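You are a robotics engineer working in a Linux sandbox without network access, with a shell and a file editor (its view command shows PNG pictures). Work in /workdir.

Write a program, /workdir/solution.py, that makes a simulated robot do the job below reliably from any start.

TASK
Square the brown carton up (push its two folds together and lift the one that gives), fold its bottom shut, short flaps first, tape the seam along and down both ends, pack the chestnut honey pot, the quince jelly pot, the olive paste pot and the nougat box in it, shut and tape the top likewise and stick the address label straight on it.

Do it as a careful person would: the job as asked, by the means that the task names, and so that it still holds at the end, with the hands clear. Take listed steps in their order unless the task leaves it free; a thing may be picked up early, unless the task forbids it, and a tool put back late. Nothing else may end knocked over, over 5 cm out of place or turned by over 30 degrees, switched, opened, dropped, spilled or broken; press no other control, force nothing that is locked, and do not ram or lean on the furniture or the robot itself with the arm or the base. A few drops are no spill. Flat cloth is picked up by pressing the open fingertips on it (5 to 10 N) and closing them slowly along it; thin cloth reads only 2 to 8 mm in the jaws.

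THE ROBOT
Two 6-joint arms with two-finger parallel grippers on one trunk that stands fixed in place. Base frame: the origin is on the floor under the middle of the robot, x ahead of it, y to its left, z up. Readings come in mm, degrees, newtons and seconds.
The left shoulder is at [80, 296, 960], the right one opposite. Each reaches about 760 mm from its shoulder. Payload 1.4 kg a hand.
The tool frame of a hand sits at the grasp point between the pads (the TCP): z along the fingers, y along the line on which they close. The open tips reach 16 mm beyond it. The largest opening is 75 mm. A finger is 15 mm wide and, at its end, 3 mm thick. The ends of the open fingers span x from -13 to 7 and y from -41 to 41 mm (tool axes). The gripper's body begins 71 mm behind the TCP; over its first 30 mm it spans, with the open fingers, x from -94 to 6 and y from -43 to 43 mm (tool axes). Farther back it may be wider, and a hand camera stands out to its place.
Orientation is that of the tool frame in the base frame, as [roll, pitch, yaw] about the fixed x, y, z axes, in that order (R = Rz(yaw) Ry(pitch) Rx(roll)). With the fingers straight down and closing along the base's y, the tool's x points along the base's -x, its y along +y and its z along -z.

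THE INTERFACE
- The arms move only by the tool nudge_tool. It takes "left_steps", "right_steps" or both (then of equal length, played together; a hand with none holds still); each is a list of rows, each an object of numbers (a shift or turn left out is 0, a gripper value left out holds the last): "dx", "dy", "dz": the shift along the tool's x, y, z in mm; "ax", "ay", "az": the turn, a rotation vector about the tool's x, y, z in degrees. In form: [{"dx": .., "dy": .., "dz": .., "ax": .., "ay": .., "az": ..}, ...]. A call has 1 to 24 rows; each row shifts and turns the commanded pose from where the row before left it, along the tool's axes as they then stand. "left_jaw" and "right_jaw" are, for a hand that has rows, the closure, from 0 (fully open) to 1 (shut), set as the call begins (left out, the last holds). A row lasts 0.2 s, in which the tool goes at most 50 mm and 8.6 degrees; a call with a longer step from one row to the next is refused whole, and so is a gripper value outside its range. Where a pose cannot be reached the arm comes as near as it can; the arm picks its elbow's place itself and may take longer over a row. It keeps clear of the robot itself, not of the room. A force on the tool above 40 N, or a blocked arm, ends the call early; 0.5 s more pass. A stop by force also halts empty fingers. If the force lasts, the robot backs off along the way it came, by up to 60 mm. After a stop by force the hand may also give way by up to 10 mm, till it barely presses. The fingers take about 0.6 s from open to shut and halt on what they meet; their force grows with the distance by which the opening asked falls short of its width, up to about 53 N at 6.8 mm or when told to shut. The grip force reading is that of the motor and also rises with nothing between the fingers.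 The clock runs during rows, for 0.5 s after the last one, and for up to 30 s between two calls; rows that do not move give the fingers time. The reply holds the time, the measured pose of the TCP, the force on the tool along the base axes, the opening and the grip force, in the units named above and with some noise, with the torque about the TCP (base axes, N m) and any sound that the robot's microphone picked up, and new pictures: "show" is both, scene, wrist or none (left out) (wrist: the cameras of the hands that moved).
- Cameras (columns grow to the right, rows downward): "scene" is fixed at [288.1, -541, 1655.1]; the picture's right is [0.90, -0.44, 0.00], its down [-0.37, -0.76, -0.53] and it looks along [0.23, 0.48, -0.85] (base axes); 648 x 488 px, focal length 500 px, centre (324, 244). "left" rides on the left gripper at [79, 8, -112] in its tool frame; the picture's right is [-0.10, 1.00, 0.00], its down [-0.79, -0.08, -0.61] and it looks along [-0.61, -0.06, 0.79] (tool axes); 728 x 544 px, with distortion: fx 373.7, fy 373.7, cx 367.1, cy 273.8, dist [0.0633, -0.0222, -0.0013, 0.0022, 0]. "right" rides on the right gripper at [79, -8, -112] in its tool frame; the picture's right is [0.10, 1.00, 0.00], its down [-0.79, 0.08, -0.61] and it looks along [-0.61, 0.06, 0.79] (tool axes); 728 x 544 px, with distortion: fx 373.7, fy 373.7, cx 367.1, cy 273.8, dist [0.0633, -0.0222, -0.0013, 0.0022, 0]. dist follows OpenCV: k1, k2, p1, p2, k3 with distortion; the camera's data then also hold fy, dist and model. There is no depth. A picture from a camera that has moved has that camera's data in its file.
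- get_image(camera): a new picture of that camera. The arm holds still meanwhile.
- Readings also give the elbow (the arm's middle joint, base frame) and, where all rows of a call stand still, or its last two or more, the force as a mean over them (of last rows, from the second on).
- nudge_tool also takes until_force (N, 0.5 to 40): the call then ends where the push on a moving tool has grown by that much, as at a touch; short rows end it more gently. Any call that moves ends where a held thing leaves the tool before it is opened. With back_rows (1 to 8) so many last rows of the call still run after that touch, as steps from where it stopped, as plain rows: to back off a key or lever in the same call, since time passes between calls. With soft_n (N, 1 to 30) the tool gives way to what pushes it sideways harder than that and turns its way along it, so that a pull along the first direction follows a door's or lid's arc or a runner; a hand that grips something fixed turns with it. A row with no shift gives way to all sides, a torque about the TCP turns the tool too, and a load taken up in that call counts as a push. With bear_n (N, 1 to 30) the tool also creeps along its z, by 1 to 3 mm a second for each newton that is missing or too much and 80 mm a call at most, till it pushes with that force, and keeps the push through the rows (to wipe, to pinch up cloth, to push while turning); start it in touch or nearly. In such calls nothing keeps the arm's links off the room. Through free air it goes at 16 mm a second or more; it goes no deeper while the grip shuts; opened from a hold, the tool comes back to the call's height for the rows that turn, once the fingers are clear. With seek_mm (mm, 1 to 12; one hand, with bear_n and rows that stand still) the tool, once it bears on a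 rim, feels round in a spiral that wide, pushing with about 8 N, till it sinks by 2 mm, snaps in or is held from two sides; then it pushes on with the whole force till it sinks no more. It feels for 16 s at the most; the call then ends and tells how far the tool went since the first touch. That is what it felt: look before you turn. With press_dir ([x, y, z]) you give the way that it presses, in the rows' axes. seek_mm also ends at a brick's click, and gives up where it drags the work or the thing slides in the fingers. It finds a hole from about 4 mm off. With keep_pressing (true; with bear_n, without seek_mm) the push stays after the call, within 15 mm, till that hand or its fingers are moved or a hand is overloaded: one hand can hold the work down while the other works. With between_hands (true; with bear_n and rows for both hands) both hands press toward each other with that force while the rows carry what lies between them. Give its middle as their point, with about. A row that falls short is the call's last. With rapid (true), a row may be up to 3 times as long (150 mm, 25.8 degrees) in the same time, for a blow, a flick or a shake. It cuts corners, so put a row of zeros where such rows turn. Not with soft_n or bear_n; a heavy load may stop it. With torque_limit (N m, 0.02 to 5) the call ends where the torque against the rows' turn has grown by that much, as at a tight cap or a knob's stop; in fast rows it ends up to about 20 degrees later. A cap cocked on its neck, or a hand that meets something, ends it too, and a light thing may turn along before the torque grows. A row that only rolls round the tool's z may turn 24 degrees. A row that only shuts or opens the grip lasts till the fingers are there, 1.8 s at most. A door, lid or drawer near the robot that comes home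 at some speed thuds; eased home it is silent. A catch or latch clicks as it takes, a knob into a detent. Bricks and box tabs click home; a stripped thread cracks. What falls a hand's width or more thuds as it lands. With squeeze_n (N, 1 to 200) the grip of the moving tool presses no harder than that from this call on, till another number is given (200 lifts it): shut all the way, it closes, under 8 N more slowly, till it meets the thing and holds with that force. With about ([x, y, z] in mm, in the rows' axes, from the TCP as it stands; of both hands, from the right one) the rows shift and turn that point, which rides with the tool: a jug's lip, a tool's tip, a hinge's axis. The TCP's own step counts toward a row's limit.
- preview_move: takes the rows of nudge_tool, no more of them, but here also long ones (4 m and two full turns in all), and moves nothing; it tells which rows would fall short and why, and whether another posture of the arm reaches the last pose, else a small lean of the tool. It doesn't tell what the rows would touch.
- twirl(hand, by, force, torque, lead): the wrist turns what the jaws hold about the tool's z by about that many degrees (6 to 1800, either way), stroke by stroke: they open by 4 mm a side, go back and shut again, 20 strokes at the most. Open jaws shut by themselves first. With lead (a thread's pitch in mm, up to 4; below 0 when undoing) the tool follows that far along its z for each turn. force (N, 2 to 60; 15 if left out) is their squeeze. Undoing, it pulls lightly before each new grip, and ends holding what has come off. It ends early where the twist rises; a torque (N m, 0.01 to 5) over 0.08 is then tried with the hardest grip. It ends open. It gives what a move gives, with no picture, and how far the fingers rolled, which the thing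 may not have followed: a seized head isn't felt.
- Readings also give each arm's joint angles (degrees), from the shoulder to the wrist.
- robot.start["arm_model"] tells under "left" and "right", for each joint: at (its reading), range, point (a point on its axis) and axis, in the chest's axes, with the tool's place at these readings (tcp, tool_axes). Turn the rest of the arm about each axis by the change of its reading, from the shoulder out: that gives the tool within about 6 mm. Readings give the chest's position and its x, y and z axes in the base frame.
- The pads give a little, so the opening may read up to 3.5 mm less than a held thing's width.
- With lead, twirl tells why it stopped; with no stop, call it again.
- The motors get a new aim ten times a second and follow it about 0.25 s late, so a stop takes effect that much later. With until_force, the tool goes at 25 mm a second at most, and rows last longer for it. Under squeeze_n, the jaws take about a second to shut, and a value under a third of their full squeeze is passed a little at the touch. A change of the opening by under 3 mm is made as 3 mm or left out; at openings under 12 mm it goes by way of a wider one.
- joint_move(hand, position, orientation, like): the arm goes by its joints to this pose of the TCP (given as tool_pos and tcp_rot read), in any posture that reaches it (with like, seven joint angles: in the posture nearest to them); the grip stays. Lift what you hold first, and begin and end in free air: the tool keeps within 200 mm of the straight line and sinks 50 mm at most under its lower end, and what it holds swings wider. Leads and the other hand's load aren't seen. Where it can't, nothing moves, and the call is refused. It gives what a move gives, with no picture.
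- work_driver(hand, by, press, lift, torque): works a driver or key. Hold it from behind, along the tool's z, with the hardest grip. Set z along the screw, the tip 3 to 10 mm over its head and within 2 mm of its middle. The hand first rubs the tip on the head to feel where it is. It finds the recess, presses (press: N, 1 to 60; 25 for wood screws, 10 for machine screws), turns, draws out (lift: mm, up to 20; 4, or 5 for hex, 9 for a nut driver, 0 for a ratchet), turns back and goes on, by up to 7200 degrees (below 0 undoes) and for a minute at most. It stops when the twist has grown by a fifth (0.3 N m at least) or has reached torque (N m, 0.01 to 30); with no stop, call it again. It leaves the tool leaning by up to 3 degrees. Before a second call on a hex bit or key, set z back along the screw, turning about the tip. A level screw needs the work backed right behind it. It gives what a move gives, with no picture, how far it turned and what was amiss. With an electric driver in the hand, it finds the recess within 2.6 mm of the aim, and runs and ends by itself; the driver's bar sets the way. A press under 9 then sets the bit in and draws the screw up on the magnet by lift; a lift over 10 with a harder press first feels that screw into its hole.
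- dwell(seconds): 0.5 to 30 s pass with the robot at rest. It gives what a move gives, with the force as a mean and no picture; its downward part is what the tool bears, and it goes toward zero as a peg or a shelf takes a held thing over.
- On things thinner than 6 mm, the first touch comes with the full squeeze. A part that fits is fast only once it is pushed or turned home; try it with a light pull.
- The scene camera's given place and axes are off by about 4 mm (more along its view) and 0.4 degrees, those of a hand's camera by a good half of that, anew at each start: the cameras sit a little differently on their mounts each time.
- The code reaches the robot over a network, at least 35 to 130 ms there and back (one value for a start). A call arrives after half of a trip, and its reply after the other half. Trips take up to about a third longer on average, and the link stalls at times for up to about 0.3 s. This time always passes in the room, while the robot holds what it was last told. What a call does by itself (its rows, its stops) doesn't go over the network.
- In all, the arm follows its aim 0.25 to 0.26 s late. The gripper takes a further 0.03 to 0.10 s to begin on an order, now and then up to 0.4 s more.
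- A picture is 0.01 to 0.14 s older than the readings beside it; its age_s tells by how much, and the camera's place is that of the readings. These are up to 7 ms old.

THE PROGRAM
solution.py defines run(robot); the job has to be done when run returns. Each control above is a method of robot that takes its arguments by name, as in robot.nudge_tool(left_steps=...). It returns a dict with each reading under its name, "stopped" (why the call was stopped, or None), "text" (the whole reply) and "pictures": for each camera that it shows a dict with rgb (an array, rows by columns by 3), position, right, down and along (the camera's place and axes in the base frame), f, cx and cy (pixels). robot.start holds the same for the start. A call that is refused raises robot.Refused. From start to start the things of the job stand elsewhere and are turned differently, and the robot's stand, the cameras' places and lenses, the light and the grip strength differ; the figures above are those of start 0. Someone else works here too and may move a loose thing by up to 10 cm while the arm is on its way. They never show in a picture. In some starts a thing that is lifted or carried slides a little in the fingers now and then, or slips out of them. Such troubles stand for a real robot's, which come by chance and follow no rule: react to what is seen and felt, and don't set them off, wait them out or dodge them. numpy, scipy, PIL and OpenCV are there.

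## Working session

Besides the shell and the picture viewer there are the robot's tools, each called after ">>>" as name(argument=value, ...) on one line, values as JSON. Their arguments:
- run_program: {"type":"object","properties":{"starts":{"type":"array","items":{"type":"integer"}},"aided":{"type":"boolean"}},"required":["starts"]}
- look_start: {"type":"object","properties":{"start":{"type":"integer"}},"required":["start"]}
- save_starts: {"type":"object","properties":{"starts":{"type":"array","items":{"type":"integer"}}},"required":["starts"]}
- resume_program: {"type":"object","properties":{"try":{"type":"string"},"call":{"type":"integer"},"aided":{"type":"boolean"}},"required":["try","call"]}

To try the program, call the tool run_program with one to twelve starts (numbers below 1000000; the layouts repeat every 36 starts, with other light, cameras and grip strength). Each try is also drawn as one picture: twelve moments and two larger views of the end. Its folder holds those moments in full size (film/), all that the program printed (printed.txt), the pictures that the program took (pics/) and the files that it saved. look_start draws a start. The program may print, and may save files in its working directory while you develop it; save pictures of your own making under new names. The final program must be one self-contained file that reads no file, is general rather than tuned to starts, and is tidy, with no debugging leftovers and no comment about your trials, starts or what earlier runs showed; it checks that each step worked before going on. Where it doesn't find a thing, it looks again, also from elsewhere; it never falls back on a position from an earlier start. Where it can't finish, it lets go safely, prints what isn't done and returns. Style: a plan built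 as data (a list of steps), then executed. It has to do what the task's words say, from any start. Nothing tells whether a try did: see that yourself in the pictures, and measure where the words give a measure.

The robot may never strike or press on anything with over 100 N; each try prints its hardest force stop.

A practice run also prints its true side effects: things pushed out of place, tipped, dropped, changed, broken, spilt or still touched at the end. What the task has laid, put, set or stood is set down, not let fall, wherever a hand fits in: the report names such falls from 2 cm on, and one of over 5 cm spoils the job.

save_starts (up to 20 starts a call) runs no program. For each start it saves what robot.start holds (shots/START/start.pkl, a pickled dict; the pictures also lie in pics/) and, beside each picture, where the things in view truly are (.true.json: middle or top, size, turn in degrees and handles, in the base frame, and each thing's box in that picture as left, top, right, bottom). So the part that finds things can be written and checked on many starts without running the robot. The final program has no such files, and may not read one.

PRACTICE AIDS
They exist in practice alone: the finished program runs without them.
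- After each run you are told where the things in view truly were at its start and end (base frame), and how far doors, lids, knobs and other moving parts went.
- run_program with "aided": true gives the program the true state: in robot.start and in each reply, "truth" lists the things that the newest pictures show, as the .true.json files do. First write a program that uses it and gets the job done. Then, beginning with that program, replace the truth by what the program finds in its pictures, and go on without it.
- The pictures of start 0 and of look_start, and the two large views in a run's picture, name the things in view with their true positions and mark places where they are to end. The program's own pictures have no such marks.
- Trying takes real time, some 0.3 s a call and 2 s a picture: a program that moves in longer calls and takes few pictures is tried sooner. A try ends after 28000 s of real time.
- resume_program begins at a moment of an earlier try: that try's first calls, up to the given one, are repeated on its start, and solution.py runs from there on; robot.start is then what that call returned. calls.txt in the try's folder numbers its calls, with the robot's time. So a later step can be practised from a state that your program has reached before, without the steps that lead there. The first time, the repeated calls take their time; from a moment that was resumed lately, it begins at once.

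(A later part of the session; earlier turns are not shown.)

```bash
cd /workdir && wc -l src/*.py dev/*.py && cat src/a_geom.py
```

```text
   266 src/a_geom.py
   229 src/b_vision.py
   385 src/c_rig.py
   154 src/d_carton.py
    53 src/d_things.py
   315 src/e_job.py
     4 dev/build.py
    17 dev/cal1.py
    38 dev/cal2.py
    20 dev/cal3.py
    20 dev/cal4.py
    13 dev/cal5.py
    18 dev/cal6.py
    29 dev/cam.py
    17 dev/crop.py
    38 dev/dry.py
   120 dev/dv.py
    75 dev/fit.py
    11 dev/hand.py
    16 dev/k1.py
    42 dev/kin.py
    31 dev/layouts.py
   107 dev/lib.py
  1402 dev/main.py
    14 dev/montage.py
    11 dev/t1.py
    14 dev/t10.py
    15 dev/t11.py
    15 dev/t12.py
    13 dev/t13.py
    10 dev/t14.py
    13 dev/t2.py
    14 dev/t3.py
    26 dev/t4.py
     9 dev/t5.py
    19 dev/t6.py
    20 dev/t7.py
    26 dev/t8.py
    10 dev/t9.py
    41 dev/x1.py
  3690 total
"""Square up, shut, tape, pack and label a carton with two arms. Lengths in mm, angles in degrees."""
import cv2
import numpy as np
from scipy.ndimage import map_coordinates
from scipy.optimize import least_squares
from scipy.spatial.transform import Rotation

LEFT, RIGHT = 'left', 'right'
HANDS = (LEFT, RIGHT)
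SIDE = {LEFT: -1.0, RIGHT: 1.0}
X, Y, Z = np.eye(3)
DOWN = np.diag([-1.0, 1.0, -1.0])
TABLE = 720.0


class Trouble(Exception):
    """A step could not be done."""


# ---------------------------------------------------------------- geometry

def vec(*values):
    return np.array(values, float)


def norm(v):
    return np.linalg.norm(v, axis=-1)


def unit(v):
    return np.asarray(v, float) / norm(v)[..., None]


def sin(angle):
    return np.sin(np.radians(angle))


def cos(angle):
    return np.cos(np.radians(angle))


def atan2(y, x):
    return np.degrees(np.arctan2(y, x))


def wrap(angle, period=360.0):
    return (angle + period / 2) % period - period / 2


def turn(rotvec):
    return Rotation.from_rotvec(np.array(rotvec, float), degrees=True).as_matrix()


def turn_of(matrix):
    return Rotation.from_matrix(matrix).as_rotvec(degrees=True)


def spin(axis, angle):
    """Rotation(s) about the x, y or z axis (0, 1, 2)."""
    i, j = (axis + 1) % 3, (axis + 2) % 3
    matrix = np.zeros(np.shape(angle) + (3, 3))
    matrix[..., axis, axis] = 1
    matrix[..., i, i] = matrix[..., j, j] = cos(angle)
    matrix[..., j, i] = sin(angle)
    matrix[..., i, j] = -sin(angle)
    return matrix


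def axes(z, x=None, y=None):
    """The rotation with this z axis, and its x (or y) axis as near as can be to the given one."""
    z = unit(z)
    y = unit(np.cross(z, x)) if y is None else unit(np.cross(z, np.cross(y, z)))
    return np.stack([np.cross(y, z), y, z], -1)


def pose(position=(0, 0, 0), rotation=np.eye(3)):
    position = np.asarray(position, float)
    matrix = np.zeros(np.broadcast_shapes(position.shape[:-1], rotation.shape[:-2]) + (4, 4))
    matrix[..., :3, :3], matrix[..., :3, 3], matrix[..., 3, 3] = rotation, position, 1
    return matrix


def inverse(frame):
    return np.linalg.inv(frame)


def place(frame, points):
    """Points of a frame in the coordinates that the frame is given in."""
    return np.asarray(points, float) @ frame[:3, :3].T + frame[:3, 3]


def shifted(frame, by):
    return pose(by) @ frame


def turned(frame, rotvec, about):
    return pose(about) @ pose(rotation=turn(rotvec)) @ pose(-np.asarray(about, float)) @ frame


def flat_pose(x, y, yaw, z=TABLE):
    return pose((x, y, z), spin(2, yaw))


def yaw_of(direction):
    return atan2(direction[1], direction[0])


def nudged(frame, change):
    """A frame shifted by change[:3] and turned on the spot by change[3:]."""
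    return pose(frame[:3, 3] + change[:3], turn(change[3:]) @ frame[:3, :3])


def change_between(a, b):
    return np.r_[b[:3, 3] - a[:3, 3], turn_of(b[:3, :3] @ a[:3, :3].T)]


def between(a, b, step=12.0, twist=4.0):
    """Poses along the straight way from a (left out) to b."""
    change = change_between(a, b)
    count = max(1, int(np.ceil(max(norm(change[:3]) / step, norm(change[3:]) / twist) - 1e-6)))
    return [nudged(a, change * k / count) for k in range(1, count + 1)]


CORNERS = np.array([[a, b, c] for a in (-1, 1) for b in (-1, 1) for c in (-1, 1)], float)
EDGES = np.array([(i, j) for i in range(8) for j in range(i) if i ^ j in (1, 2, 4)])


class Box:
    """A block, given by the frame at its middle and its size."""

    def __init__(self, frame, size):
        self.frame, self.half = frame, np.asarray(size, float) / 2

    def moved(self, frame):
        return Box(frame @ self.frame, 2 * self.half)

    def corners(self):
        return place(self.frame, CORNERS * self.half)

    def balls(self, radius):
        """Balls (x, y, z, radius) on a grid that fills the block."""
        inner = np.maximum(self.half - 0.6 * radius, 0)
        grid = np.meshgrid(*[np.linspace(-h, h, int(np.ceil(h / radius / 1.1)) + 1) for h in inner])
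        middles = place(self.frame, np.reshape(grid, (3, -1)).T)
        return np.c_[middles, np.full(len(middles), radius)]

    def distance(self, points):
        out = np.abs((points - self.frame[..., None, :3, 3]) @ self.frame[..., :3, :3]) - self.half
        return norm(np.maximum(out, 0)) + np.minimum(out.max(-1), 0)


def in_turn(states):
    """Blocks that have a frame for each moment, from a list of blocks for each moment."""
    return [Box(np.array([box.frame for box in same]), 2 * same[0].half) for same in zip(*states)]


def block(x, y, z, frame=np.eye(4)):
    """The block that spans these ranges in a frame."""
    spans = np.array([x, y, z], float)
    return Box(frame @ pose(spans.mean(1)), np.abs(spans[:, 1] - spans[:, 0]))


# ---------------------------------------------------------------- the arms

LIMITS = np.array([[-148, 173], [-88, 118], [2, 175], [-88, 88], [2, 178], [-118, 118]], float)
UPPER_ARM, FOREARM, WRIST_DROP = 264.0, vec(245, 0, 60), 74.0
WRIST_TO_TOOL = vec(44, 0, 166.4)
TIP, TIP_HALF = vec(0, 0, 14), vec(7.5, 1.5, 2)
GIVE, STICK = 3.28 / vec(150, 150, 150, 18, 10, 10), vec(0.1, 0.25, 0.2, 1.1, 0.6, 0.55)
TRUNK = [block((-80, 160), (-432, 432), (818, 873)), block((-90, 0), (-45, 45), (0, 1700))]


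def shoulder_axis(hand):
    return vec(60, -300 * SIDE[hand], 960)


def chain(hand, q):
    """Tool frame, and the places along the arm from the shoulder to the wrist's motor."""
    q, side = np.asarray(q, float), SIDE[hand]
    base = spin(2, side * q[..., 0])
    shoulder = shoulder_axis(hand) + base @ (20 * X)
    elbow = shoulder + base @ spin(1, q[..., 1]) @ (UPPER_ARM * Z)
    forearm = base @ spin(1, q[..., 1] + q[..., 2] - 90)
    knee, joint = elbow + forearm @ (FOREARM * Z), elbow + forearm @ FOREARM
    wrist = base @ spin(1, q[..., 1] + q[..., 2] + q[..., 3] - 180)
    middle = joint - wrist @ (WRIST_DROP * Z)
    tool = wrist @ spin(0, side * (90 - q[..., 4])) @ DOWN @ spin(2, side * q[..., 5])
    motor = middle + wrist @ (58 * X)
    return pose(middle + tool @ WRIST_TO_TOOL, tool), (shoulder, elbow, knee, joint, middle, motor)


def forward(hand, q):
    return chain(hand, q)[0]


def solve(hand, frame):
    """Joint angles for tool frame(s), and the least room in degrees that a joint has left."""
    side, tool = SIDE[hand], frame[..., :3, :3]
    middle = frame[..., :3, 3] - tool @ WRIST_TO_TOOL - shoulder_axis(hand)
    heading = atan2(middle[..., 1], middle[..., 0])
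    local = spin(2, -heading) @ tool
    lean = -np.degrees(np.arcsin(np.clip(local[..., 1, 2], -1, 1)))
    pitch = wrap(atan2(local[..., 0, 2], local[..., 2, 2]) - 135) + 135
    rest = DOWN @ spin(0, lean) @ spin(1, 180 - pitch) @ local
    ahead = norm(middle[..., :2]) - 20 - WRIST_DROP * sin(pitch)
    up = middle[..., 2] - WRIST_DROP * cos(pitch)
    span, fore = np.hypot(ahead, up), norm(FOREARM)
    bend = (span ** 2 - UPPER_ARM ** 2 - fore ** 2) / (2 * UPPER_ARM * fore)
    elbow = np.degrees(np.arccos(np.clip(bend, -1, 1)))
    upper = atan2(ahead, up) - atan2(fore * sin(elbow), UPPER_ARM + fore * cos(elbow))
    elbow = elbow + atan2(FOREARM[2], FOREARM[0])
    q = np.stack([side * heading, upper, elbow, pitch - upper - elbow, 90 + side * lean,
                  side * atan2(rest[..., 1, 0], rest[..., 0, 0])], -1)
    room = np.minimum(q - LIMITS[:, 0], LIMITS[:, 1] - q).min(-1)
    return q, np.minimum(room, (0.975 - bend) * 200)


def sag(q):
    """How far play and give let the links hang below what the motors read."""
    forearm, wrist = q[..., 1] + q[..., 2] - 90, q[..., 1:4].sum(-1) - 180
    fourth = -sin(wrist) * (1.03 + 0.6 * sin(q[..., 4]))
    third = fourth + 5.04 * cos(forearm) + 1.5 * sin(forearm)
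    torques = np.stack([0 * third, third + 8.29 * sin(q[..., 1]), third, fourth, 0.6 * cos(wrist) * cos(q[..., 4]),
                        0 * third], -1)
    return torques * vec(0, .04, .04, .15, .42, 0) + np.tanh(torques / vec(1, 1, 1, .3, .3, 1)) * vec(0, .27, .1, .18, .15, 0)


def rates(hand, q, point):
    """How a point that rides on the tool shifts, and how the tool turns, for a degree of each joint."""
    frames = forward(hand, q + 1e-3 * np.eye(7, 6)) @ pose(point)
    return np.transpose([change_between(frames[6], frame) for frame in frames[:6]]) / 1e-3


def by_tip(point, rotation, tip=TIP):
    """The tool frame that has the fingertips, or another of its points, at this place."""
    return pose(point - (rotation @ np.asarray(tip, float)[..., None])[..., 0], rotation)


def touching(point, normal, rotation, width=0.0):
    """The tool frame whose fingertips just touch a face at this point; the normal points out of the face."""
    stand_off = np.abs((normal[..., None, :] @ rotation)[..., 0, :]) @ (TIP_HALF + width / 2 * Y)
    return by_tip(point + normal * stand_off[..., None], rotation)


def finger_balls(width):
    """Balls (x, y, z, radius) in the tool frame that cover the fingers."""
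    shape = [(4, 1, 12, 4.5), (-4, 1, 12, 4.5), (-2, 2, 0, 8), (-7, 4, -15, 9), (-9, 7, -33, 12), (-27, 5, -33, 9),
             (-10, 12, -55, 14), (-35, 12, -54, 14), (-60, 12, -58, 12), (-81, 12, -63, 11)]
    return np.array([(x, s * (y + width / 2), z, r) for x, y, z, r in shape for s in (-1, 1)])


def body_balls(hand):
    y = -8 * SIDE[hand]
    return np.array([(x, side, -83, 13) for x in (-82, -57, -31, -6) for side in (-32, 0, 32)]
                    + [(-44, 0, z, 30) for z in (-112, -138, -166)] + [(-80, 0, -105, 16), (88, y, -121, 17)]
                    + [(x, y, -126, 8) for x in (0, 18, 36, 54, 70)])


def arm_balls(hand, q, on_tool):
    """Middles (..., n, 3) and radii of balls over the arm's links and over what rides on the tool."""
    tool, (shoulder, elbow, knee, joint, middle, motor) = chain(hand, q)
    links = ([shoulder + (elbow - shoulder) * k for k in (0.5, 0.75, 1)]
             + [knee + (joint - knee) * k for k in (0.15, 0.4, 0.6, 0.8, 1)] + [(joint + middle) / 2, motor])
    riding = on_tool[:, :3] @ np.swapaxes(tool[..., :3, :3], -1, -2) + tool[..., None, :3, 3]
    radii = np.r_[[38, 38, 48, 44, 36, 36, 36, 40, 34, 33], on_tool[:, 3]]
    return np.concatenate([np.stack(links, -2), riding], -2), radii
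```

```bash
cd /workdir && cat src/c_rig.py
```

```text
# ---------------------------------------------------------------- the robot

ARM_SPREAD = vec(.7, .7, .7, 2, 2, 2.5, 8, 5, 4, .3, .3, 2.5, 2, 3.5, .25, .25, .25)
SCENE_SPREAD = vec(3, 3, 4, .3, .3, .3)
MAY_TOUCH = np.repeat([24, 24, 14, 8, 3, 3, 0, 0, 0, 0], 2)


class Arm:
    """What is known of one arm. Its errors: joint zeros, shift and tilt of its base, shift and turn of its camera."""

    def __init__(self, hand, start):
        self.hand, self.load = hand, np.zeros((0, 4))
        self.note(start)
        self.aim = self.read
        self.given_mount = inverse(self.read) @ camera_frame(start['pictures'][hand])
        self.calibrate(np.zeros(len(ARM_SPREAD)))

    def unpack(self, errors):
        shoulder = shoulder_axis(self.hand)
        base = pose(shoulder + errors[6:9], turn([errors[9], errors[10] - 0.85, 0])) @ pose(-shoulder)
        return errors[:6], base, nudged(self.given_mount, errors[11:])

    def calibrate(self, errors):
        self.errors = errors
        self.offset, self.base, self.mount = self.unpack(errors)

    def note(self, reply):
        rotation = Rotation.from_euler('xyz', reply[self.hand + '_tcp_rot'], degrees=True).as_matrix()
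        self.read = pose(reply[self.hand + '_tool_pos'], rotation)
        self.width, self.force = reply[self.hand + '_width'], np.array(reply[self.hand + '_wrist_force'])

    def angles(self, read):
        """True joint angles at a tool frame as the robot reads it."""
        q = solve(self.hand, read)[0] + self.offset
        return q + sag(q)

    def reading(self, q):
        return forward(self.hand, q - sag(q - sag(q)) - self.offset)

    def forward(self, q):
        return self.base @ forward(self.hand, q)

    def camera(self, q_read, errors):
        offset, base, mount = self.unpack(errors)
        return base @ forward(self.hand, q_read + offset + sag(q_read + offset)) @ mount

    @property
    def q(self):
        return self.angles(self.read)

    @property
    def q_goal(self):
        return self.angles(self.aim)

    @property
    def tool(self):
        return self.forward(self.q)

    @property
    def goal(self):
        return self.forward(self.q_goal)

    @property
    def lag(self):
        return self.goal[:3, 3] - self.tool[:3, 3]

    def balls(self, q=None, width=None):
        riding = [body_balls(self.hand), self.load, finger_balls(self.width if width is None else width)]
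        middles, radii = arm_balls(self.hand, self.q if q is None else q, np.vstack(riding))
        return place(self.base, middles), radii

    def reach(self, frames):
        """True joint angles for tool frames, and the room that the joints have left."""
        q, room = solve(self.hand, inverse(self.base) @ frames)
        return q, np.minimum(room, np.minimum(q - self.offset - LIMITS[:, 0], LIMITS[:, 1] - q + self.offset).min(-1))


def row_between(a, b):
    step = inverse(a) @ b
    numbers = np.r_[step[:3, 3], turn_of(step[:3, :3])]
    return {key: round(float(n), 4) for key, n in zip(('dx', 'dy', 'dz', 'ax', 'ay', 'az'), numbers)}


class Rig:
    """Moves the arms, takes pictures and keeps the blocks that stand for the things around."""

    def __init__(self, robot):
        self.robot, self.random = robot, np.random.default_rng(0)
        self.arms = {hand: Arm(hand, robot.start) for hand in HANDS}
        self.casts = {name: colour_cast(picture['rgb']) for name, picture in robot.start['pictures'].items()}
        self.scene_error = np.zeros(6)
        self.things = {}

    def __getitem__(self, hand):
        return self.arms[hand]

    # ---- seeing

    def picture(self, camera):
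        view = View(camera, self.robot.get_image(camera=camera)['pictures'][camera], self.casts[camera])
        if camera in HANDS:
            arm = self[camera]
            view.q = solve(camera, view.read @ inverse(arm.given_mount))[0]
            view.hidden |= view.outline(own_hand_parts(arm.width), arm.mount, grow=8)
        view.frame = self.camera_pose(view)
        for hand in HANDS:
            if hand != camera:
                view.hide_balls(*self[hand].balls())
        view.hidden |= view.outline([box.corners() for box in TRUNK[:1]], grow=2) * (view.frame[0, 3] < 400)
        return view

    def camera_pose(self, view, errors=None):
        """A camera's true frame, given the errors of the left arm, the right arm and the scene camera."""
        errors = np.r_[self[LEFT].errors, self[RIGHT].errors, self.scene_error] if errors is None else errors
        if view.q is None:
            return nudged(view.read, errors[-6:])
        return self[view.camera].camera(view.q, errors[:-6].reshape(2, -1)[HANDS.index(view.camera)])

    # ---- keeping clear

    def clearance(self, hand, q, skip=(), width=None, work=None, other=None):
        """Least distance from an arm at q (..., 6) to the things, the table, the trunk and the other arm.

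        work: blocks that the fingertips may touch; then they may touch the table too.
        """
        middles, radii = self[hand].balls(q, width)
        gap = middles[..., 2] - TABLE
        if work is not None:
            for box in work:
                gap = np.minimum(gap, box.distance(middles))
            gap[..., -len(MAY_TOUCH):] += MAY_TOUCH
        for name, boxes in [('trunk', TRUNK), *self.things.items()]:
            if name not in skip:
                for box in boxes:
                    gap = np.minimum(gap, box.distance(middles))
        if 'other' not in skip:
            theirs, their_radii = self[LEFT if hand == RIGHT else RIGHT].balls(other)
            square = ((middles ** 2).sum(-1)[..., None] + (theirs ** 2).sum(-1)[..., None, :]
                      - 2 * middles @ np.swapaxes(theirs, -1, -2))
            gap = np.minimum(gap, (np.sqrt(np.maximum(square, 0)) - their_radii).min(-1) - 8)
        own = norm(middles[..., 10:, None, :] - middles[..., None, :3, :]) - radii[:3]
        base = norm(middles[..., 10:, :] - shoulder_axis(hand) + 20 * Z) - 70
        gap[..., 10:] = np.minimum(gap[..., 10:], np.minimum(own.min(-1), base))
        load = slice(-len(MAY_TOUCH) - len(self[hand].load), -len(MAY_TOUCH))
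        forearm = norm(middles[..., load, None, :] - middles[..., None, 3:10, :]) - radii[3:10]
        gap[..., load] = np.minimum(gap[..., load], forearm.min(-1))
        return (gap - radii).min(-1)

    def choose(self, hand, ways, cost, skip=(), width=None, work=None, margin=15.0, other=None):
        """Of many ways (n, k, 4, 4) to do a thing, the cheapest that the hand can follow in the clear: its index."""
        q, room = self[hand].reach(ways)
        room = room.min(1)
        cost = cost + 3 * np.maximum(14 - room, 0) + 0.5 * np.maximum(np.abs(q[..., 4] - 90).max(1) - 50, 0)
        order = np.argsort(cost)
        order = order[(room[order] > 3) & (np.abs(np.diff(q[order], axis=1)).max((1, 2), initial=0) < 100)][:1500]
        best, least = None, np.inf
        for part in np.array_split(order, len(order) // 30 + 1):
            if not len(part) or cost[part[0]] > least:
                break
            gap = self.clearance(hand, q[part], skip, width, work, other).min(1)
            total = np.where(gap < 0, np.inf, cost[part] + 3 * np.maximum(margin - gap, 0))
            if total.min() < least:
                best, least = part[total.argmin()], total.min()
                self.chosen = vec(room[best], gap[total.argmin()], least)
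        if best is None:
            raise Trouble(f'the {hand} hand has no room at {ways[0, 0, :3, 3].round()}')
        return best

    def joint_line(self, hand, a, b, step, twist):
        """Joint angles along the line from a (left out) to b, so close that each is one row's way."""
        frames = forward(hand, np.linspace(a, b, 9))
        shift = norm(np.diff(frames[:, :3, 3], axis=0)).max()
        angle = norm(turn_of(np.swapaxes(frames[:-1, :3, :3], 1, 2) @ frames[1:, :3, :3])).max()
        return np.linspace(a, b, max(1, int(np.ceil(8 * max(shift / step, angle / twist)))) + 1)[1:]

    def route(self, hand, goal, margin=22.0, skip=(), tries=250):
        """Joint angles of waypoints on a clear way to the goal; None if no way is found."""
        arm = self[hand]
        ends = np.array([arm.q_goal, goal])
        tight = np.minimum(self.clearance(hand, ends, skip) - 2, margin)

        def clear(a, b):
            line = self.joint_line(hand, a, b, 15, 5)
            away = np.abs(line[:, None] - ends).max(-1)
            need = np.minimum(margin, (tight + np.maximum(away - 2, 0) * 0.8).min(-1))
            return (self.clearance(hand, line, skip) >= need).all()

        def shortcut(points):
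            kept = [0]
            while kept[-1] < len(points) - 1:
                kept.append(next(k for k in range(len(points) - 1, kept[-1], -1)
                                 if k == kept[-1] + 1 or clear(points[kept[-1]], points[k])))
            return [points[k] for k in kept[1:]]
        if clear(*ends):
            return [goal]
        trees = [[[end]] for end in ends]
        for attempt in range(tries):
            side = attempt % 2
            branch = trees[side][self.random.integers(len(trees[side])) if attempt > 7 else 0]
            tool = arm.forward(branch[-1])
            back = self.random.uniform(20, 130) * unit(Z * self.random.uniform(0, 2) - tool[:3, 2]
                                                       + self.random.normal(0, 0.6, 3) * (attempt > 1))
            point, room = arm.reach(shifted(tool, back))
            if room < 2 or attempt % 6 > 3:
                point = branch[-1] + self.random.uniform(0, 0.5) * (HOME - branch[-1]) + self.random.normal(0, 9, 6)
                point = np.clip(point, LIMITS[:, 0] + 8, LIMITS[:, 1] - 8)
            if clear(branch[-1], point):
                trees[side].append(branch + [point])
                for far in sorted(trees[1 - side], key=lambda b: norm(b[-1] - point))[:3]:
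                    if clear(point, far[-1]):
                        halves = (trees[0][-1], far) if side == 0 else (far, trees[1][-1])
                        return shortcut(halves[0] + halves[1][::-1])
        return None

    # ---- moving

    def play(self, rows, jaws=None, hold=0, **options):
        """Runs the arms through true joint angles, a row each. Returns why they stopped, or None."""
        aims = {hand: [self[hand].reading(q) for q in line] for hand, line in rows.items()}
        if any(aims.values()):
            aims = self.side_by_side(aims, {hand: self[hand].aim for hand in aims}, 48, 8.5)
        aims = {hand: [self[hand].aim, *frames] for hand, frames in aims.items()}
        aims = {hand: frames + frames[-1:] * hold for hand, frames in aims.items()}
        count = len(next(iter(aims.values()))) - 1
        for first in range(0, count, 24):
            arguments = dict(options)
            for hand, frames in aims.items():
                part = frames[first:first + 25]
                arguments[hand + '_steps'] = [row_between(a, b) for a, b in zip(part, part[1:])]
                if jaws and hand in jaws:
                    arguments[hand + '_jaw'] = float(np.clip(1 - jaws[hand] / 75, 0, 1))
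            reply = self.robot.nudge_tool(**arguments)
            for arm in self.arms.values():
                arm.note(reply)
            self.reply = reply
            for hand, frames in aims.items():
                self[hand].aim = self[hand].read if reply['stopped'] else frames[min(first + 24, count)]
            if reply['stopped']:
                return reply['stopped']
        return None

    def side_by_side(self, ways, starts, step, twist, least=1):
        """For each hand as many tool frames, a row apart, on straight lines through the frames of its way."""
        ways = {hand: [starts[hand]] + list(np.reshape(way, (-1, 4, 4))) for hand, way in ways.items()}
        frames = {hand: [] for hand in ways}
        for k in range(1, len(next(iter(ways.values())))):
            count = max(least * (k == 1), *(len(between(way[k - 1], way[k], step, twist)) for way in ways.values()))
            for hand, way in ways.items():
                change = change_between(way[k - 1], way[k])
                frames[hand] += [nudged(way[k - 1], change * n / count) for n in range(1, count + 1)]
        return {hand: np.array(line) for hand, line in frames.items()}

    def joints(self, hand, frames):
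        q, room = self[hand].reach(frames)
        if room.min() < 0:
            raise Trouble(f'the {hand} hand does not reach {frames[room.argmin()][:3, 3].round()}')
        return q

    def move(self, ways, step=20.0, twist=6.0, **options):
        """Moves hands in straight lines through tool frames, side by side; each hand has as many."""
        frames = self.side_by_side(ways, {hand: self[hand].goal for hand in ways}, step, twist)
        return self.play({hand: self.joints(hand, line) for hand, line in frames.items()}, **options)

    def shift(self, hand, by, **options):
        return self.move({hand: shifted(self[hand].goal, by)}, **options)

    def grip(self, hand, width, hold=3, **options):
        return self.play({hand: []}, jaws={hand: width}, hold=hold, **options)

    def travel(self, hand, target, step=36.0, twist=8.0, margin=22.0, skip=(), **options):
        """Takes a hand to a tool frame or to joint angles, around what is in the way."""
        arm = self[hand]
        goal, room = (target, 0) if np.ndim(target) == 1 else arm.reach(target)
        if room < 0:
            raise Trouble(f'the {hand} hand does not reach {target[:3, 3].round()}')
        for _ in range(3):
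            points = self.route(hand, goal, margin, skip) or self.route(hand, goal, margin / 3, skip, 500)
            if points is None:
                raise Trouble(f'no clear way for the {hand} hand')
            points = [arm.q_goal] + points
            line = np.vstack([self.joint_line(hand, a, b, step, twist) for a, b in zip(points, points[1:])])
            if not self.play({hand: line}, **options):
                return
        raise Trouble(f'the {hand} hand is held up on its way')

    def settle(self, targets, within=1.5, rounds=2):
        """Takes out what is left between where the hands are and where they should be."""
        for _ in range(rounds):
            errors = {hand: change_between(self[hand].tool, target) for hand, target in targets.items()}
            if all(norm(e[:3]) < within and norm(e[3:]) < within / 2 for e in errors.values()):
                break
            limit = vec(8, 8, 8, 2.5, 2.5, 2.5)
            self.move({hand: nudged(self[hand].goal, np.clip(0.8 * e, -limit, limit)) for hand, e in errors.items()})

    def guide(self, hand, point):
        """Begins to lead a point of the tool closely, from where it is now; see glide."""
        arm = self[hand]
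        arm.point, arm.led, arm.bias, arm.slack, arm.push = point, arm.tool, arm.q_goal - arm.q, np.zeros(6), np.zeros(3)

    def glide(self, ways, forces=(), step=5.0, twist=3.0, **options):
        """Leads guided hands through tool frames, while they come to push with forces.

        The soft joints are led ahead by what the force and their friction take; what is still missed
        is learnt for the next stretch. Tells by how much each hand is off in the end.
        """
        forces = {hand: np.asarray(dict(forces).get(hand, 0 * Z), float) for hand in ways}
        rows, missed = {}, {}
        for hand, frames in self.side_by_side(ways, {hand: self[hand].led for hand in ways}, step, twist, 3).items():
            arm, line = self[hand], self.joints(hand, np.concatenate([[self[hand].led], frames]))
            rows[hand] = []
            for share, before, q in zip(np.linspace(0, 1, len(line))[1:], line, line[1:]):
                arm.slack = np.clip(arm.slack + 2 * (q - before), -STICK, STICK)
                push = arm.push + (forces[hand] - arm.push) * share
                rows[hand].append(q + arm.bias + arm.slack + GIVE * (push @ rates(hand, q, arm.point)[:3]))
            arm.led, arm.push = frames[-1], forces[hand]
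        stopped = self.play(rows, **options)
        if stopped:
            raise Trouble(f'a hand is held up: {stopped}')
        for hand, force in forces.items():
            arm, weights = self[hand], vec(1, 1, 1, 3, 3, 3)
            missed[hand] = change_between(arm.tool @ pose(arm.point), arm.led @ pose(arm.point))
            free = missed[hand] - np.r_[force * (force @ missed[hand][:3]) / max(force @ force, 1e-6), 0, 0, 0]
            slopes = rates(hand, arm.q, arm.point) * weights[:, None]
            change = np.linalg.solve(slopes.T @ slopes + 0.5 * np.eye(6), slopes.T @ (free * weights))
            arm.bias = arm.bias + 0.7 * np.clip(change, -2.5, 2.5)
        return missed

    def touch(self, ways, farthest, step=2.5):
        """Moves hands on along directions, in steps, until they no longer follow. Tells which ones touched."""
        went, touched = {hand: [self[hand].tool[:3, 3] @ way] for hand, way in ways.items()}, []
        for _ in range(int(farthest / step) + 1):
            going = [hand for hand in ways if hand not in touched]
            if going and self.move({hand: shifted(self[hand].goal, ways[hand] * step) for hand in going}):
                return list(ways)
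            for hand in going:
                went[hand].append(self[hand].tool[:3, 3] @ ways[hand])
                if len(went[hand]) > 2 and went[hand][-1] - went[hand][-3] < 0.7 * step and self[hand].lag @ ways[hand] > 5:
                    touched.append(hand)
        return touched

    def look(self, hand, target, direction=-Z, distance=350.0, roll=None, pixel=(367, 150), margin=30.0, firm=1.0):
        """A picture of the target from a clear place, as near as can be to the given line of sight."""
        arm, count = self[hand], 2500
        sight = unit(unit(direction) + self.random.normal(0, 1, (count, 3)) * self.random.uniform(0, 0.5, (count, 1)))
        far = distance * self.random.uniform(0.8, 1.3, count)
        own_sight = arm.mount[:3, :3] @ vec((pixel[0] - 367) / 374, (pixel[1] - 274) / 374, 1)
        rotation = axes(sight, self.random.normal(0, 1, (count, 3))) @ axes(own_sight, X).T
        q, room = arm.reach(pose(target - sight * far[:, None] - rotation @ arm.mount[:3, 3], rotation))
        cost = firm * np.degrees(np.arccos(np.clip(sight @ unit(direction), -1, 1))) + 40 * np.abs(np.log(far / distance))
        cost += 0.04 * np.abs(q - arm.q).sum(1) if roll is None else 0.3 * np.abs(q[:, 5] - roll)
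        order = [k for k in np.argsort(cost) if room[k] > 6 and 25 < q[k, 4] < 155][:150]
        free = [k for k, gap in zip(order, self.clearance(hand, q[order])) if gap > margin] if order else []
        for k in free[:4]:
            if self.route(hand, q[k], tries=60) is not None:
                self.travel(hand, q[k], hold=2)
                return self.picture(hand)
        return None

    def tour(self, hand, target, count):
        """Pictures of the target from postures that differ as much as can be."""
        arm, views = self[hand], []
        q = self.random.uniform([-60, -30, 20, -70, 35, -110], [100, 90, 165, 80, 145, 110], (120000, 6))
        camera = arm.forward(q) @ arm.mount
        seen = np.einsum('nij,ni->nj', camera[:, :3, :3], target - camera[:, :3, 3])
        across, down = (seen[:, :2] / np.maximum(seen[:, 2:], 1)).T
        steep = camera[:, 2, 3] - target[2] > 0.6 * norm(seen)
        q = q[steep & (seen[:, 2] > 220) & (norm(seen) < 520) & (np.abs(across) < 0.3) & (np.abs(down + 0.27) < 0.15)]
        q = q[self.clearance(hand, q) > 28]
        picked = list(q[:1])
        while 0 < len(picked) < min(count, len(q)):
            picked.append(q[norm((q[:, None] - picked) * vec(1, 1.3, 1.3, 1, .8, .5)).min(1).argmax()])
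        while picked:
            goal = picked.pop(int(norm(picked - arm.q).argmin()))
            if self.route(hand, goal, tries=60) is not None:
                self.travel(hand, goal, hold=2)
                views.append(self.picture(hand))
        return views

    def park(self, hand, **options):
        self.travel(hand, HOME, **options)


HOME = vec(-25, -15, 110, 72, 90, 0)
```

```bash
cd /workdir && cat src/d_carton.py src/d_things.py
```

```text
# ---------------------------------------------------------------- the carton

LENGTH, WIDTH, CARD, FLAP = 220.0, 160.0, 3.5, 81.0
HINGE = (50.5, 47.0, 50.5, 47.0)
FRONT, LEFT_END, BACK, RIGHT_END = range(4)
BOTTOM, TOP = 0, 1
FLAT = 2.0


class Carton:
    """Own axes: x to its left end, y from front wall to back wall, z to its top, from the tube's middle.

    spot: x, y and yaw on the table. Lying on its front wall, its top points the way of the yaw, and from
    there it is tipped about its long axis: by 90 it stands on its head, by 270 upright. opened is the
    angle between front wall and left end. flaps[BOTTOM or TOP][wall] is 90 when shut.
    """

    def __init__(self, spot, opened=FLAT, tipped=0.0, flaps=np.zeros((2, 4)), lift=0.0):
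        self.spot, self.opened, self.tipped, self.lift = np.array(spot, float), opened, tipped, lift
        self.flaps = np.array(flaps, float)
        end = HINGE[FRONT] + (FLAP if sin(tipped) > 0 else CARD / 2)
        height = abs(cos(tipped)) * (CARD + sin(opened) * WIDTH / 2) + abs(sin(tipped)) * end
        self.frame = (flat_pose(*spot, TABLE + height + lift) @ pose(rotation=spin(1, tipped) @ axes(X, Y))
                      @ pose(-cos(opened) * WIDTH / 2 * X))
        self.ahead, self.left = spin(2, spot[2]).T[:2]

    def changed(self, **changes):
        return Carton(**{key: getattr(self, key) for key in ('spot', 'opened', 'tipped', 'flaps', 'lift')} | changes)

    def moved(self, move):
        return self.changed(spot=np.r_[place(move, np.r_[self.spot[:2], 0])[:2], self.spot[2] + yaw_of(move[:3, 0])])

    def placed(self, middle, wall, direction):
        """The carton with its middle at a place, and a wall facing a direction."""
        here = self.frame[:3, 3] * (1, 1, 0)
        return self.moved(flat_pose(*middle, yaw_of(direction) - yaw_of(self.outward(wall)), 0) @ pose(-here))

    def opened_to(self, angle, keep):
        """The carton at another angle, with one wall left where it is."""
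        was, spot = self.boxes()[keep].frame, self.spot.copy()
        spot[2] += wrap(yaw_of(was[:3, 0]) - yaw_of(self.changed(opened=angle).boxes()[keep].frame[:3, 0]))
        spot[:2] += (was - self.changed(opened=angle, spot=spot).boxes()[keep].frame)[:2, 3]
        return self.changed(opened=angle, spot=spot)

    def folded(self, end, angles):
        """The carton with the flaps of some walls at other angles."""
        flaps = self.flaps.copy()
        flaps[end, list(angles)] = list(angles.values())
        return self.changed(flaps=flaps)

    def on_flap(self, end, wall, out, along=0.0):
        """A point on a flap's outer face, so far out from its hinge and along it from the middle; and the normal."""
        frame, outer = self.flap(end, wall).frame, -1 if end == TOP else 1
        return place(frame, [along, outer * CARD / 2, out - FLAP / 2]), outer * frame[:3, 1]

    def outward(self, wall):
        folds = self.folds()
        return self.frame[:3, :3] @ unit(np.cross(folds[(wall + 1) % 4] - folds[wall], Z))

    def wall_toward(self, direction):
        return max(range(4), key=lambda wall: self.outward(wall) @ direction)

    def folds(self):
        side = vec(-cos(self.opened), sin(self.opened), 0) * WIDTH
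        front = np.array([-X, X]) * LENGTH / 2
        return np.vstack([front, front[::-1] + side]) - side / 2

    def boxes(self):
        """Four walls, four bottom flaps, four top flaps."""
        folds, walls, flaps = self.folds(), [], ([], [])
        for k in range(4):
            a, b = folds[k], folds[(k + 1) % 4]
            along = unit(b - a)
            out = np.cross(along, Z)
            middle = (a + b) / 2 + out * CARD / 2
            walls.append(Box(self.frame @ pose(middle, axes(Z, along)), (norm(b - a), CARD, 2 * HINGE[k])))
            for end, up in ((BOTTOM, -Z), (TOP, Z)):
                reach = up * cos(self.flaps[end, k]) - out * sin(self.flaps[end, k])
                frame = pose(middle + up * HINGE[k] + reach * FLAP / 2, axes(reach, along))
                flaps[end].append(Box(self.frame @ frame, (norm(b - a) - 6, CARD, FLAP)))
        return walls + flaps[BOTTOM] + flaps[TOP]

    def balls(self, frame):
        """Balls along the tube's edges and across its walls, in the axes of a frame."""
        folds = self.folds()
        ring = np.vstack([np.linspace(a, b, 4, endpoint=False) for a, b in zip(folds, np.roll(folds, -1, 0))])
        ends = HINGE[FRONT] - 6 + FLAP * cos(self.flaps.min(1))
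        middles = np.vstack([ring + z * Z for z in np.linspace(-ends[BOTTOM], ends[TOP], 5)])
        return np.c_[place(inverse(frame) @ self.frame, middles), np.full(len(middles), 14)]

    def rim(self):
        """Points a little inside the edges of walls and flaps."""
        return np.vstack([place(box.frame, [(x, 0, z) for x in (-1, 0, 1) for z in (-1, 1)] * (box.half - 4))
                          for box in self.boxes()])

    def flap(self, end, wall):
        return self.boxes()[4 + 4 * end + wall]

    def parts(self):
        return [box.corners() for box in self.boxes()]


def table_map(views, colour, z, cell=6.0):
    """A plan of the table: above 0 where the colour shows at height z, below 0 where bare table does."""
    xs, ys = np.arange(100, 900, cell), np.arange(-800, 550, cell)
    grid = np.stack([*np.meshgrid(xs, ys, indexing='ij'), np.full((len(xs), len(ys)), z)], -1)
    score = sum(view.sample(colour, grid) - view.sample('table', grid) for view in views)
    return grid, (score / np.maximum(sum(view.sees(grid).astype(int) for view in views), 1)).astype(np.float32)


def best_rectangle(grid, score, size, rim, yaws):
    """x, y, yaw and score of the rectangle that is fullest inside and emptiest around."""
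    cell = grid[1, 0, 0] - grid[0, 0, 0]
    steps = np.arange(-(count := int((norm(size) / 2 + rim) / cell) + 1), count + 1) * cell
    offsets, best = np.stack(np.meshgrid(steps, steps, indexing='ij'), -1), (0, 0, 0, -np.inf)
    for yaw in yaws:
        out = (np.abs(offsets @ spin(2, yaw)[:2, :2]) - np.asarray(size) / 2).max(-1)
        inside, around = out < 0, (out > 0) & (out < rim)
        fits = cv2.filter2D(score, -1, (inside / inside.sum() - 0.6 * around / around.sum()).astype(np.float32),
                            borderType=cv2.BORDER_CONSTANT)
        where = np.unravel_index(fits.argmax(), fits.shape)
        if fits[where] > best[3]:
            best = (*grid[where][:2], yaw, fits[where])
    return best


def flat_shape(values):
    return {'card': Carton(values).parts()}


def spot_flat_carton(views):
    """A first guess at where the flat carton lies; None if it does not show."""
    x, y, yaw, score = best_rectangle(*table_map(views, 'card', TABLE + 9), (262, 380), 30, range(-90, 90, 3))
    return vec(x - 80 * sin(yaw), y + 80 * cos(yaw), yaw) if score > 0.5 else None


def right_way_round(spot, views):
    """The flat carton's outline is the same both ways round; the slots between its flaps are not."""
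    frame, darkness = flat_pose(*spot, TABLE + 11), []
    for slot in (-50, -110):
        points = place(frame, [[[s * x, slot + y, 0] for s in (-1, 1) for x in range(62, 124, 6)]
                               for y in range(-16, 17, 2)])
        depth = 0.0
        for view in views:
            seen = view.sees(points).all(0)
            if seen.sum() > 3:
                level = view.at(view.colours[..., 2], view.project(points))[:, seen].mean(1)
                depth += (np.median(level) - level.min()) * seen.sum()
        darkness.append(depth)
    if darkness[0] >= darkness[1]:
        return spot
    return np.r_[place(frame, [0, -160, 0])[:2], wrap(spot[2] + 180)]


# ---------------------------------------------------------------- the tape gun

# Own axes: from the roller's middle, x from the handle to the roller, z up as it lies on the table.
ROLLER, GUN_HEIGHT = 12.0, 29.0
HANDLE = block((-294, -166), (22, 42), (-16, 16))


def drum(x, y, radius, levels, count=20):
    angles = np.arange(count) * 360 / count
    return np.array([(x + radius * cos(a), y + radius * sin(a), z) for a in angles for z in levels])


def gun_shape(frame):
    return {'tape': [place(frame, drum(-104.5, 59, 54, (-24, 24)))],
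            'red': [place(frame, drum(-104.5, 59, 37, (24, 25))), HANDLE.moved(frame).corners()]}


def gun_boxes(frame):
    roll = [Box(frame @ flat_pose(-104.5, 59, yaw, 0), (104, 60, 58)) for yaw in (0, 60, 120)]
    return roll + [HANDLE.moved(frame), block((-100, 12), (-12, 28), (-29, 25), frame),
                   block((-177, -100), (5, 45), (-29, -25), frame)]


def gun_balls(frame):
    balls = ([(x, y, z, 28) for x, y, z in drum(-104.5, 59, 28, [0], 6)] + [(x, 32, 0, 17) for x in range(-280, -160, 28)]
             + [(x, y, z, 14) for x, y in ((0, 0), (-22, 14), (-50, 12)) for z in (-14, 14)])
    return np.c_[place(frame, np.array(balls)[:, :3]), np.array(balls)[:, 3]]


def gun_grasp(lean, roll=180.0, along=-190.0):
    """The tool frame on the handle, in the gun's axes."""
    return pose((along, 32, 0), spin(1, -lean) @ DOWN @ spin(2, roll))


def gun_at(point, way, lean):
    """The gun with its roller at a point, set to roll along a level way, its handle leaning ahead from upright."""
    return pose(point, axes(np.cross(Z, way), -Z) @ spin(2, lean))


def spot_gun(views):
    """The frame of the gun that lies on the table; None if it does not show."""
    hub = pose((-104.5, 59, 0))
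    frames = table_moves(vec(450, -300, TABLE), 450, 8)[0] @ flat_pose(450, -300, 0, TABLE + GUN_HEIGHT)
    score = match(views, [('red', drum(0, 0, 25, [25], 8), 0.5), ('tape', drum(0, 0, 46, [24], 12), 0.5)], frames)
    frames = frames[score.argmax()] @ pose(rotation=spin(2, np.arange(0.0, 360, 3))) @ inverse(hub)
    turned_score = match(views, [('red', [(x, 32, 16) for x in range(-285, -170, 12)], 1)], frames)
    if min(score.max(), turned_score.max()) < 0.55:
        return None
    guess = frames[turned_score.argmax()]
    fit = Fit(lambda v: gun_shape(flat_pose(*v, guess[2, 3])), [*guess[:2, 3], yaw_of(guess[:3, 0])], (12, 12, 4), views, 16)
    return flat_pose(*fit.values, guess[2, 3]) if fit.quality > 0.4 else None
```

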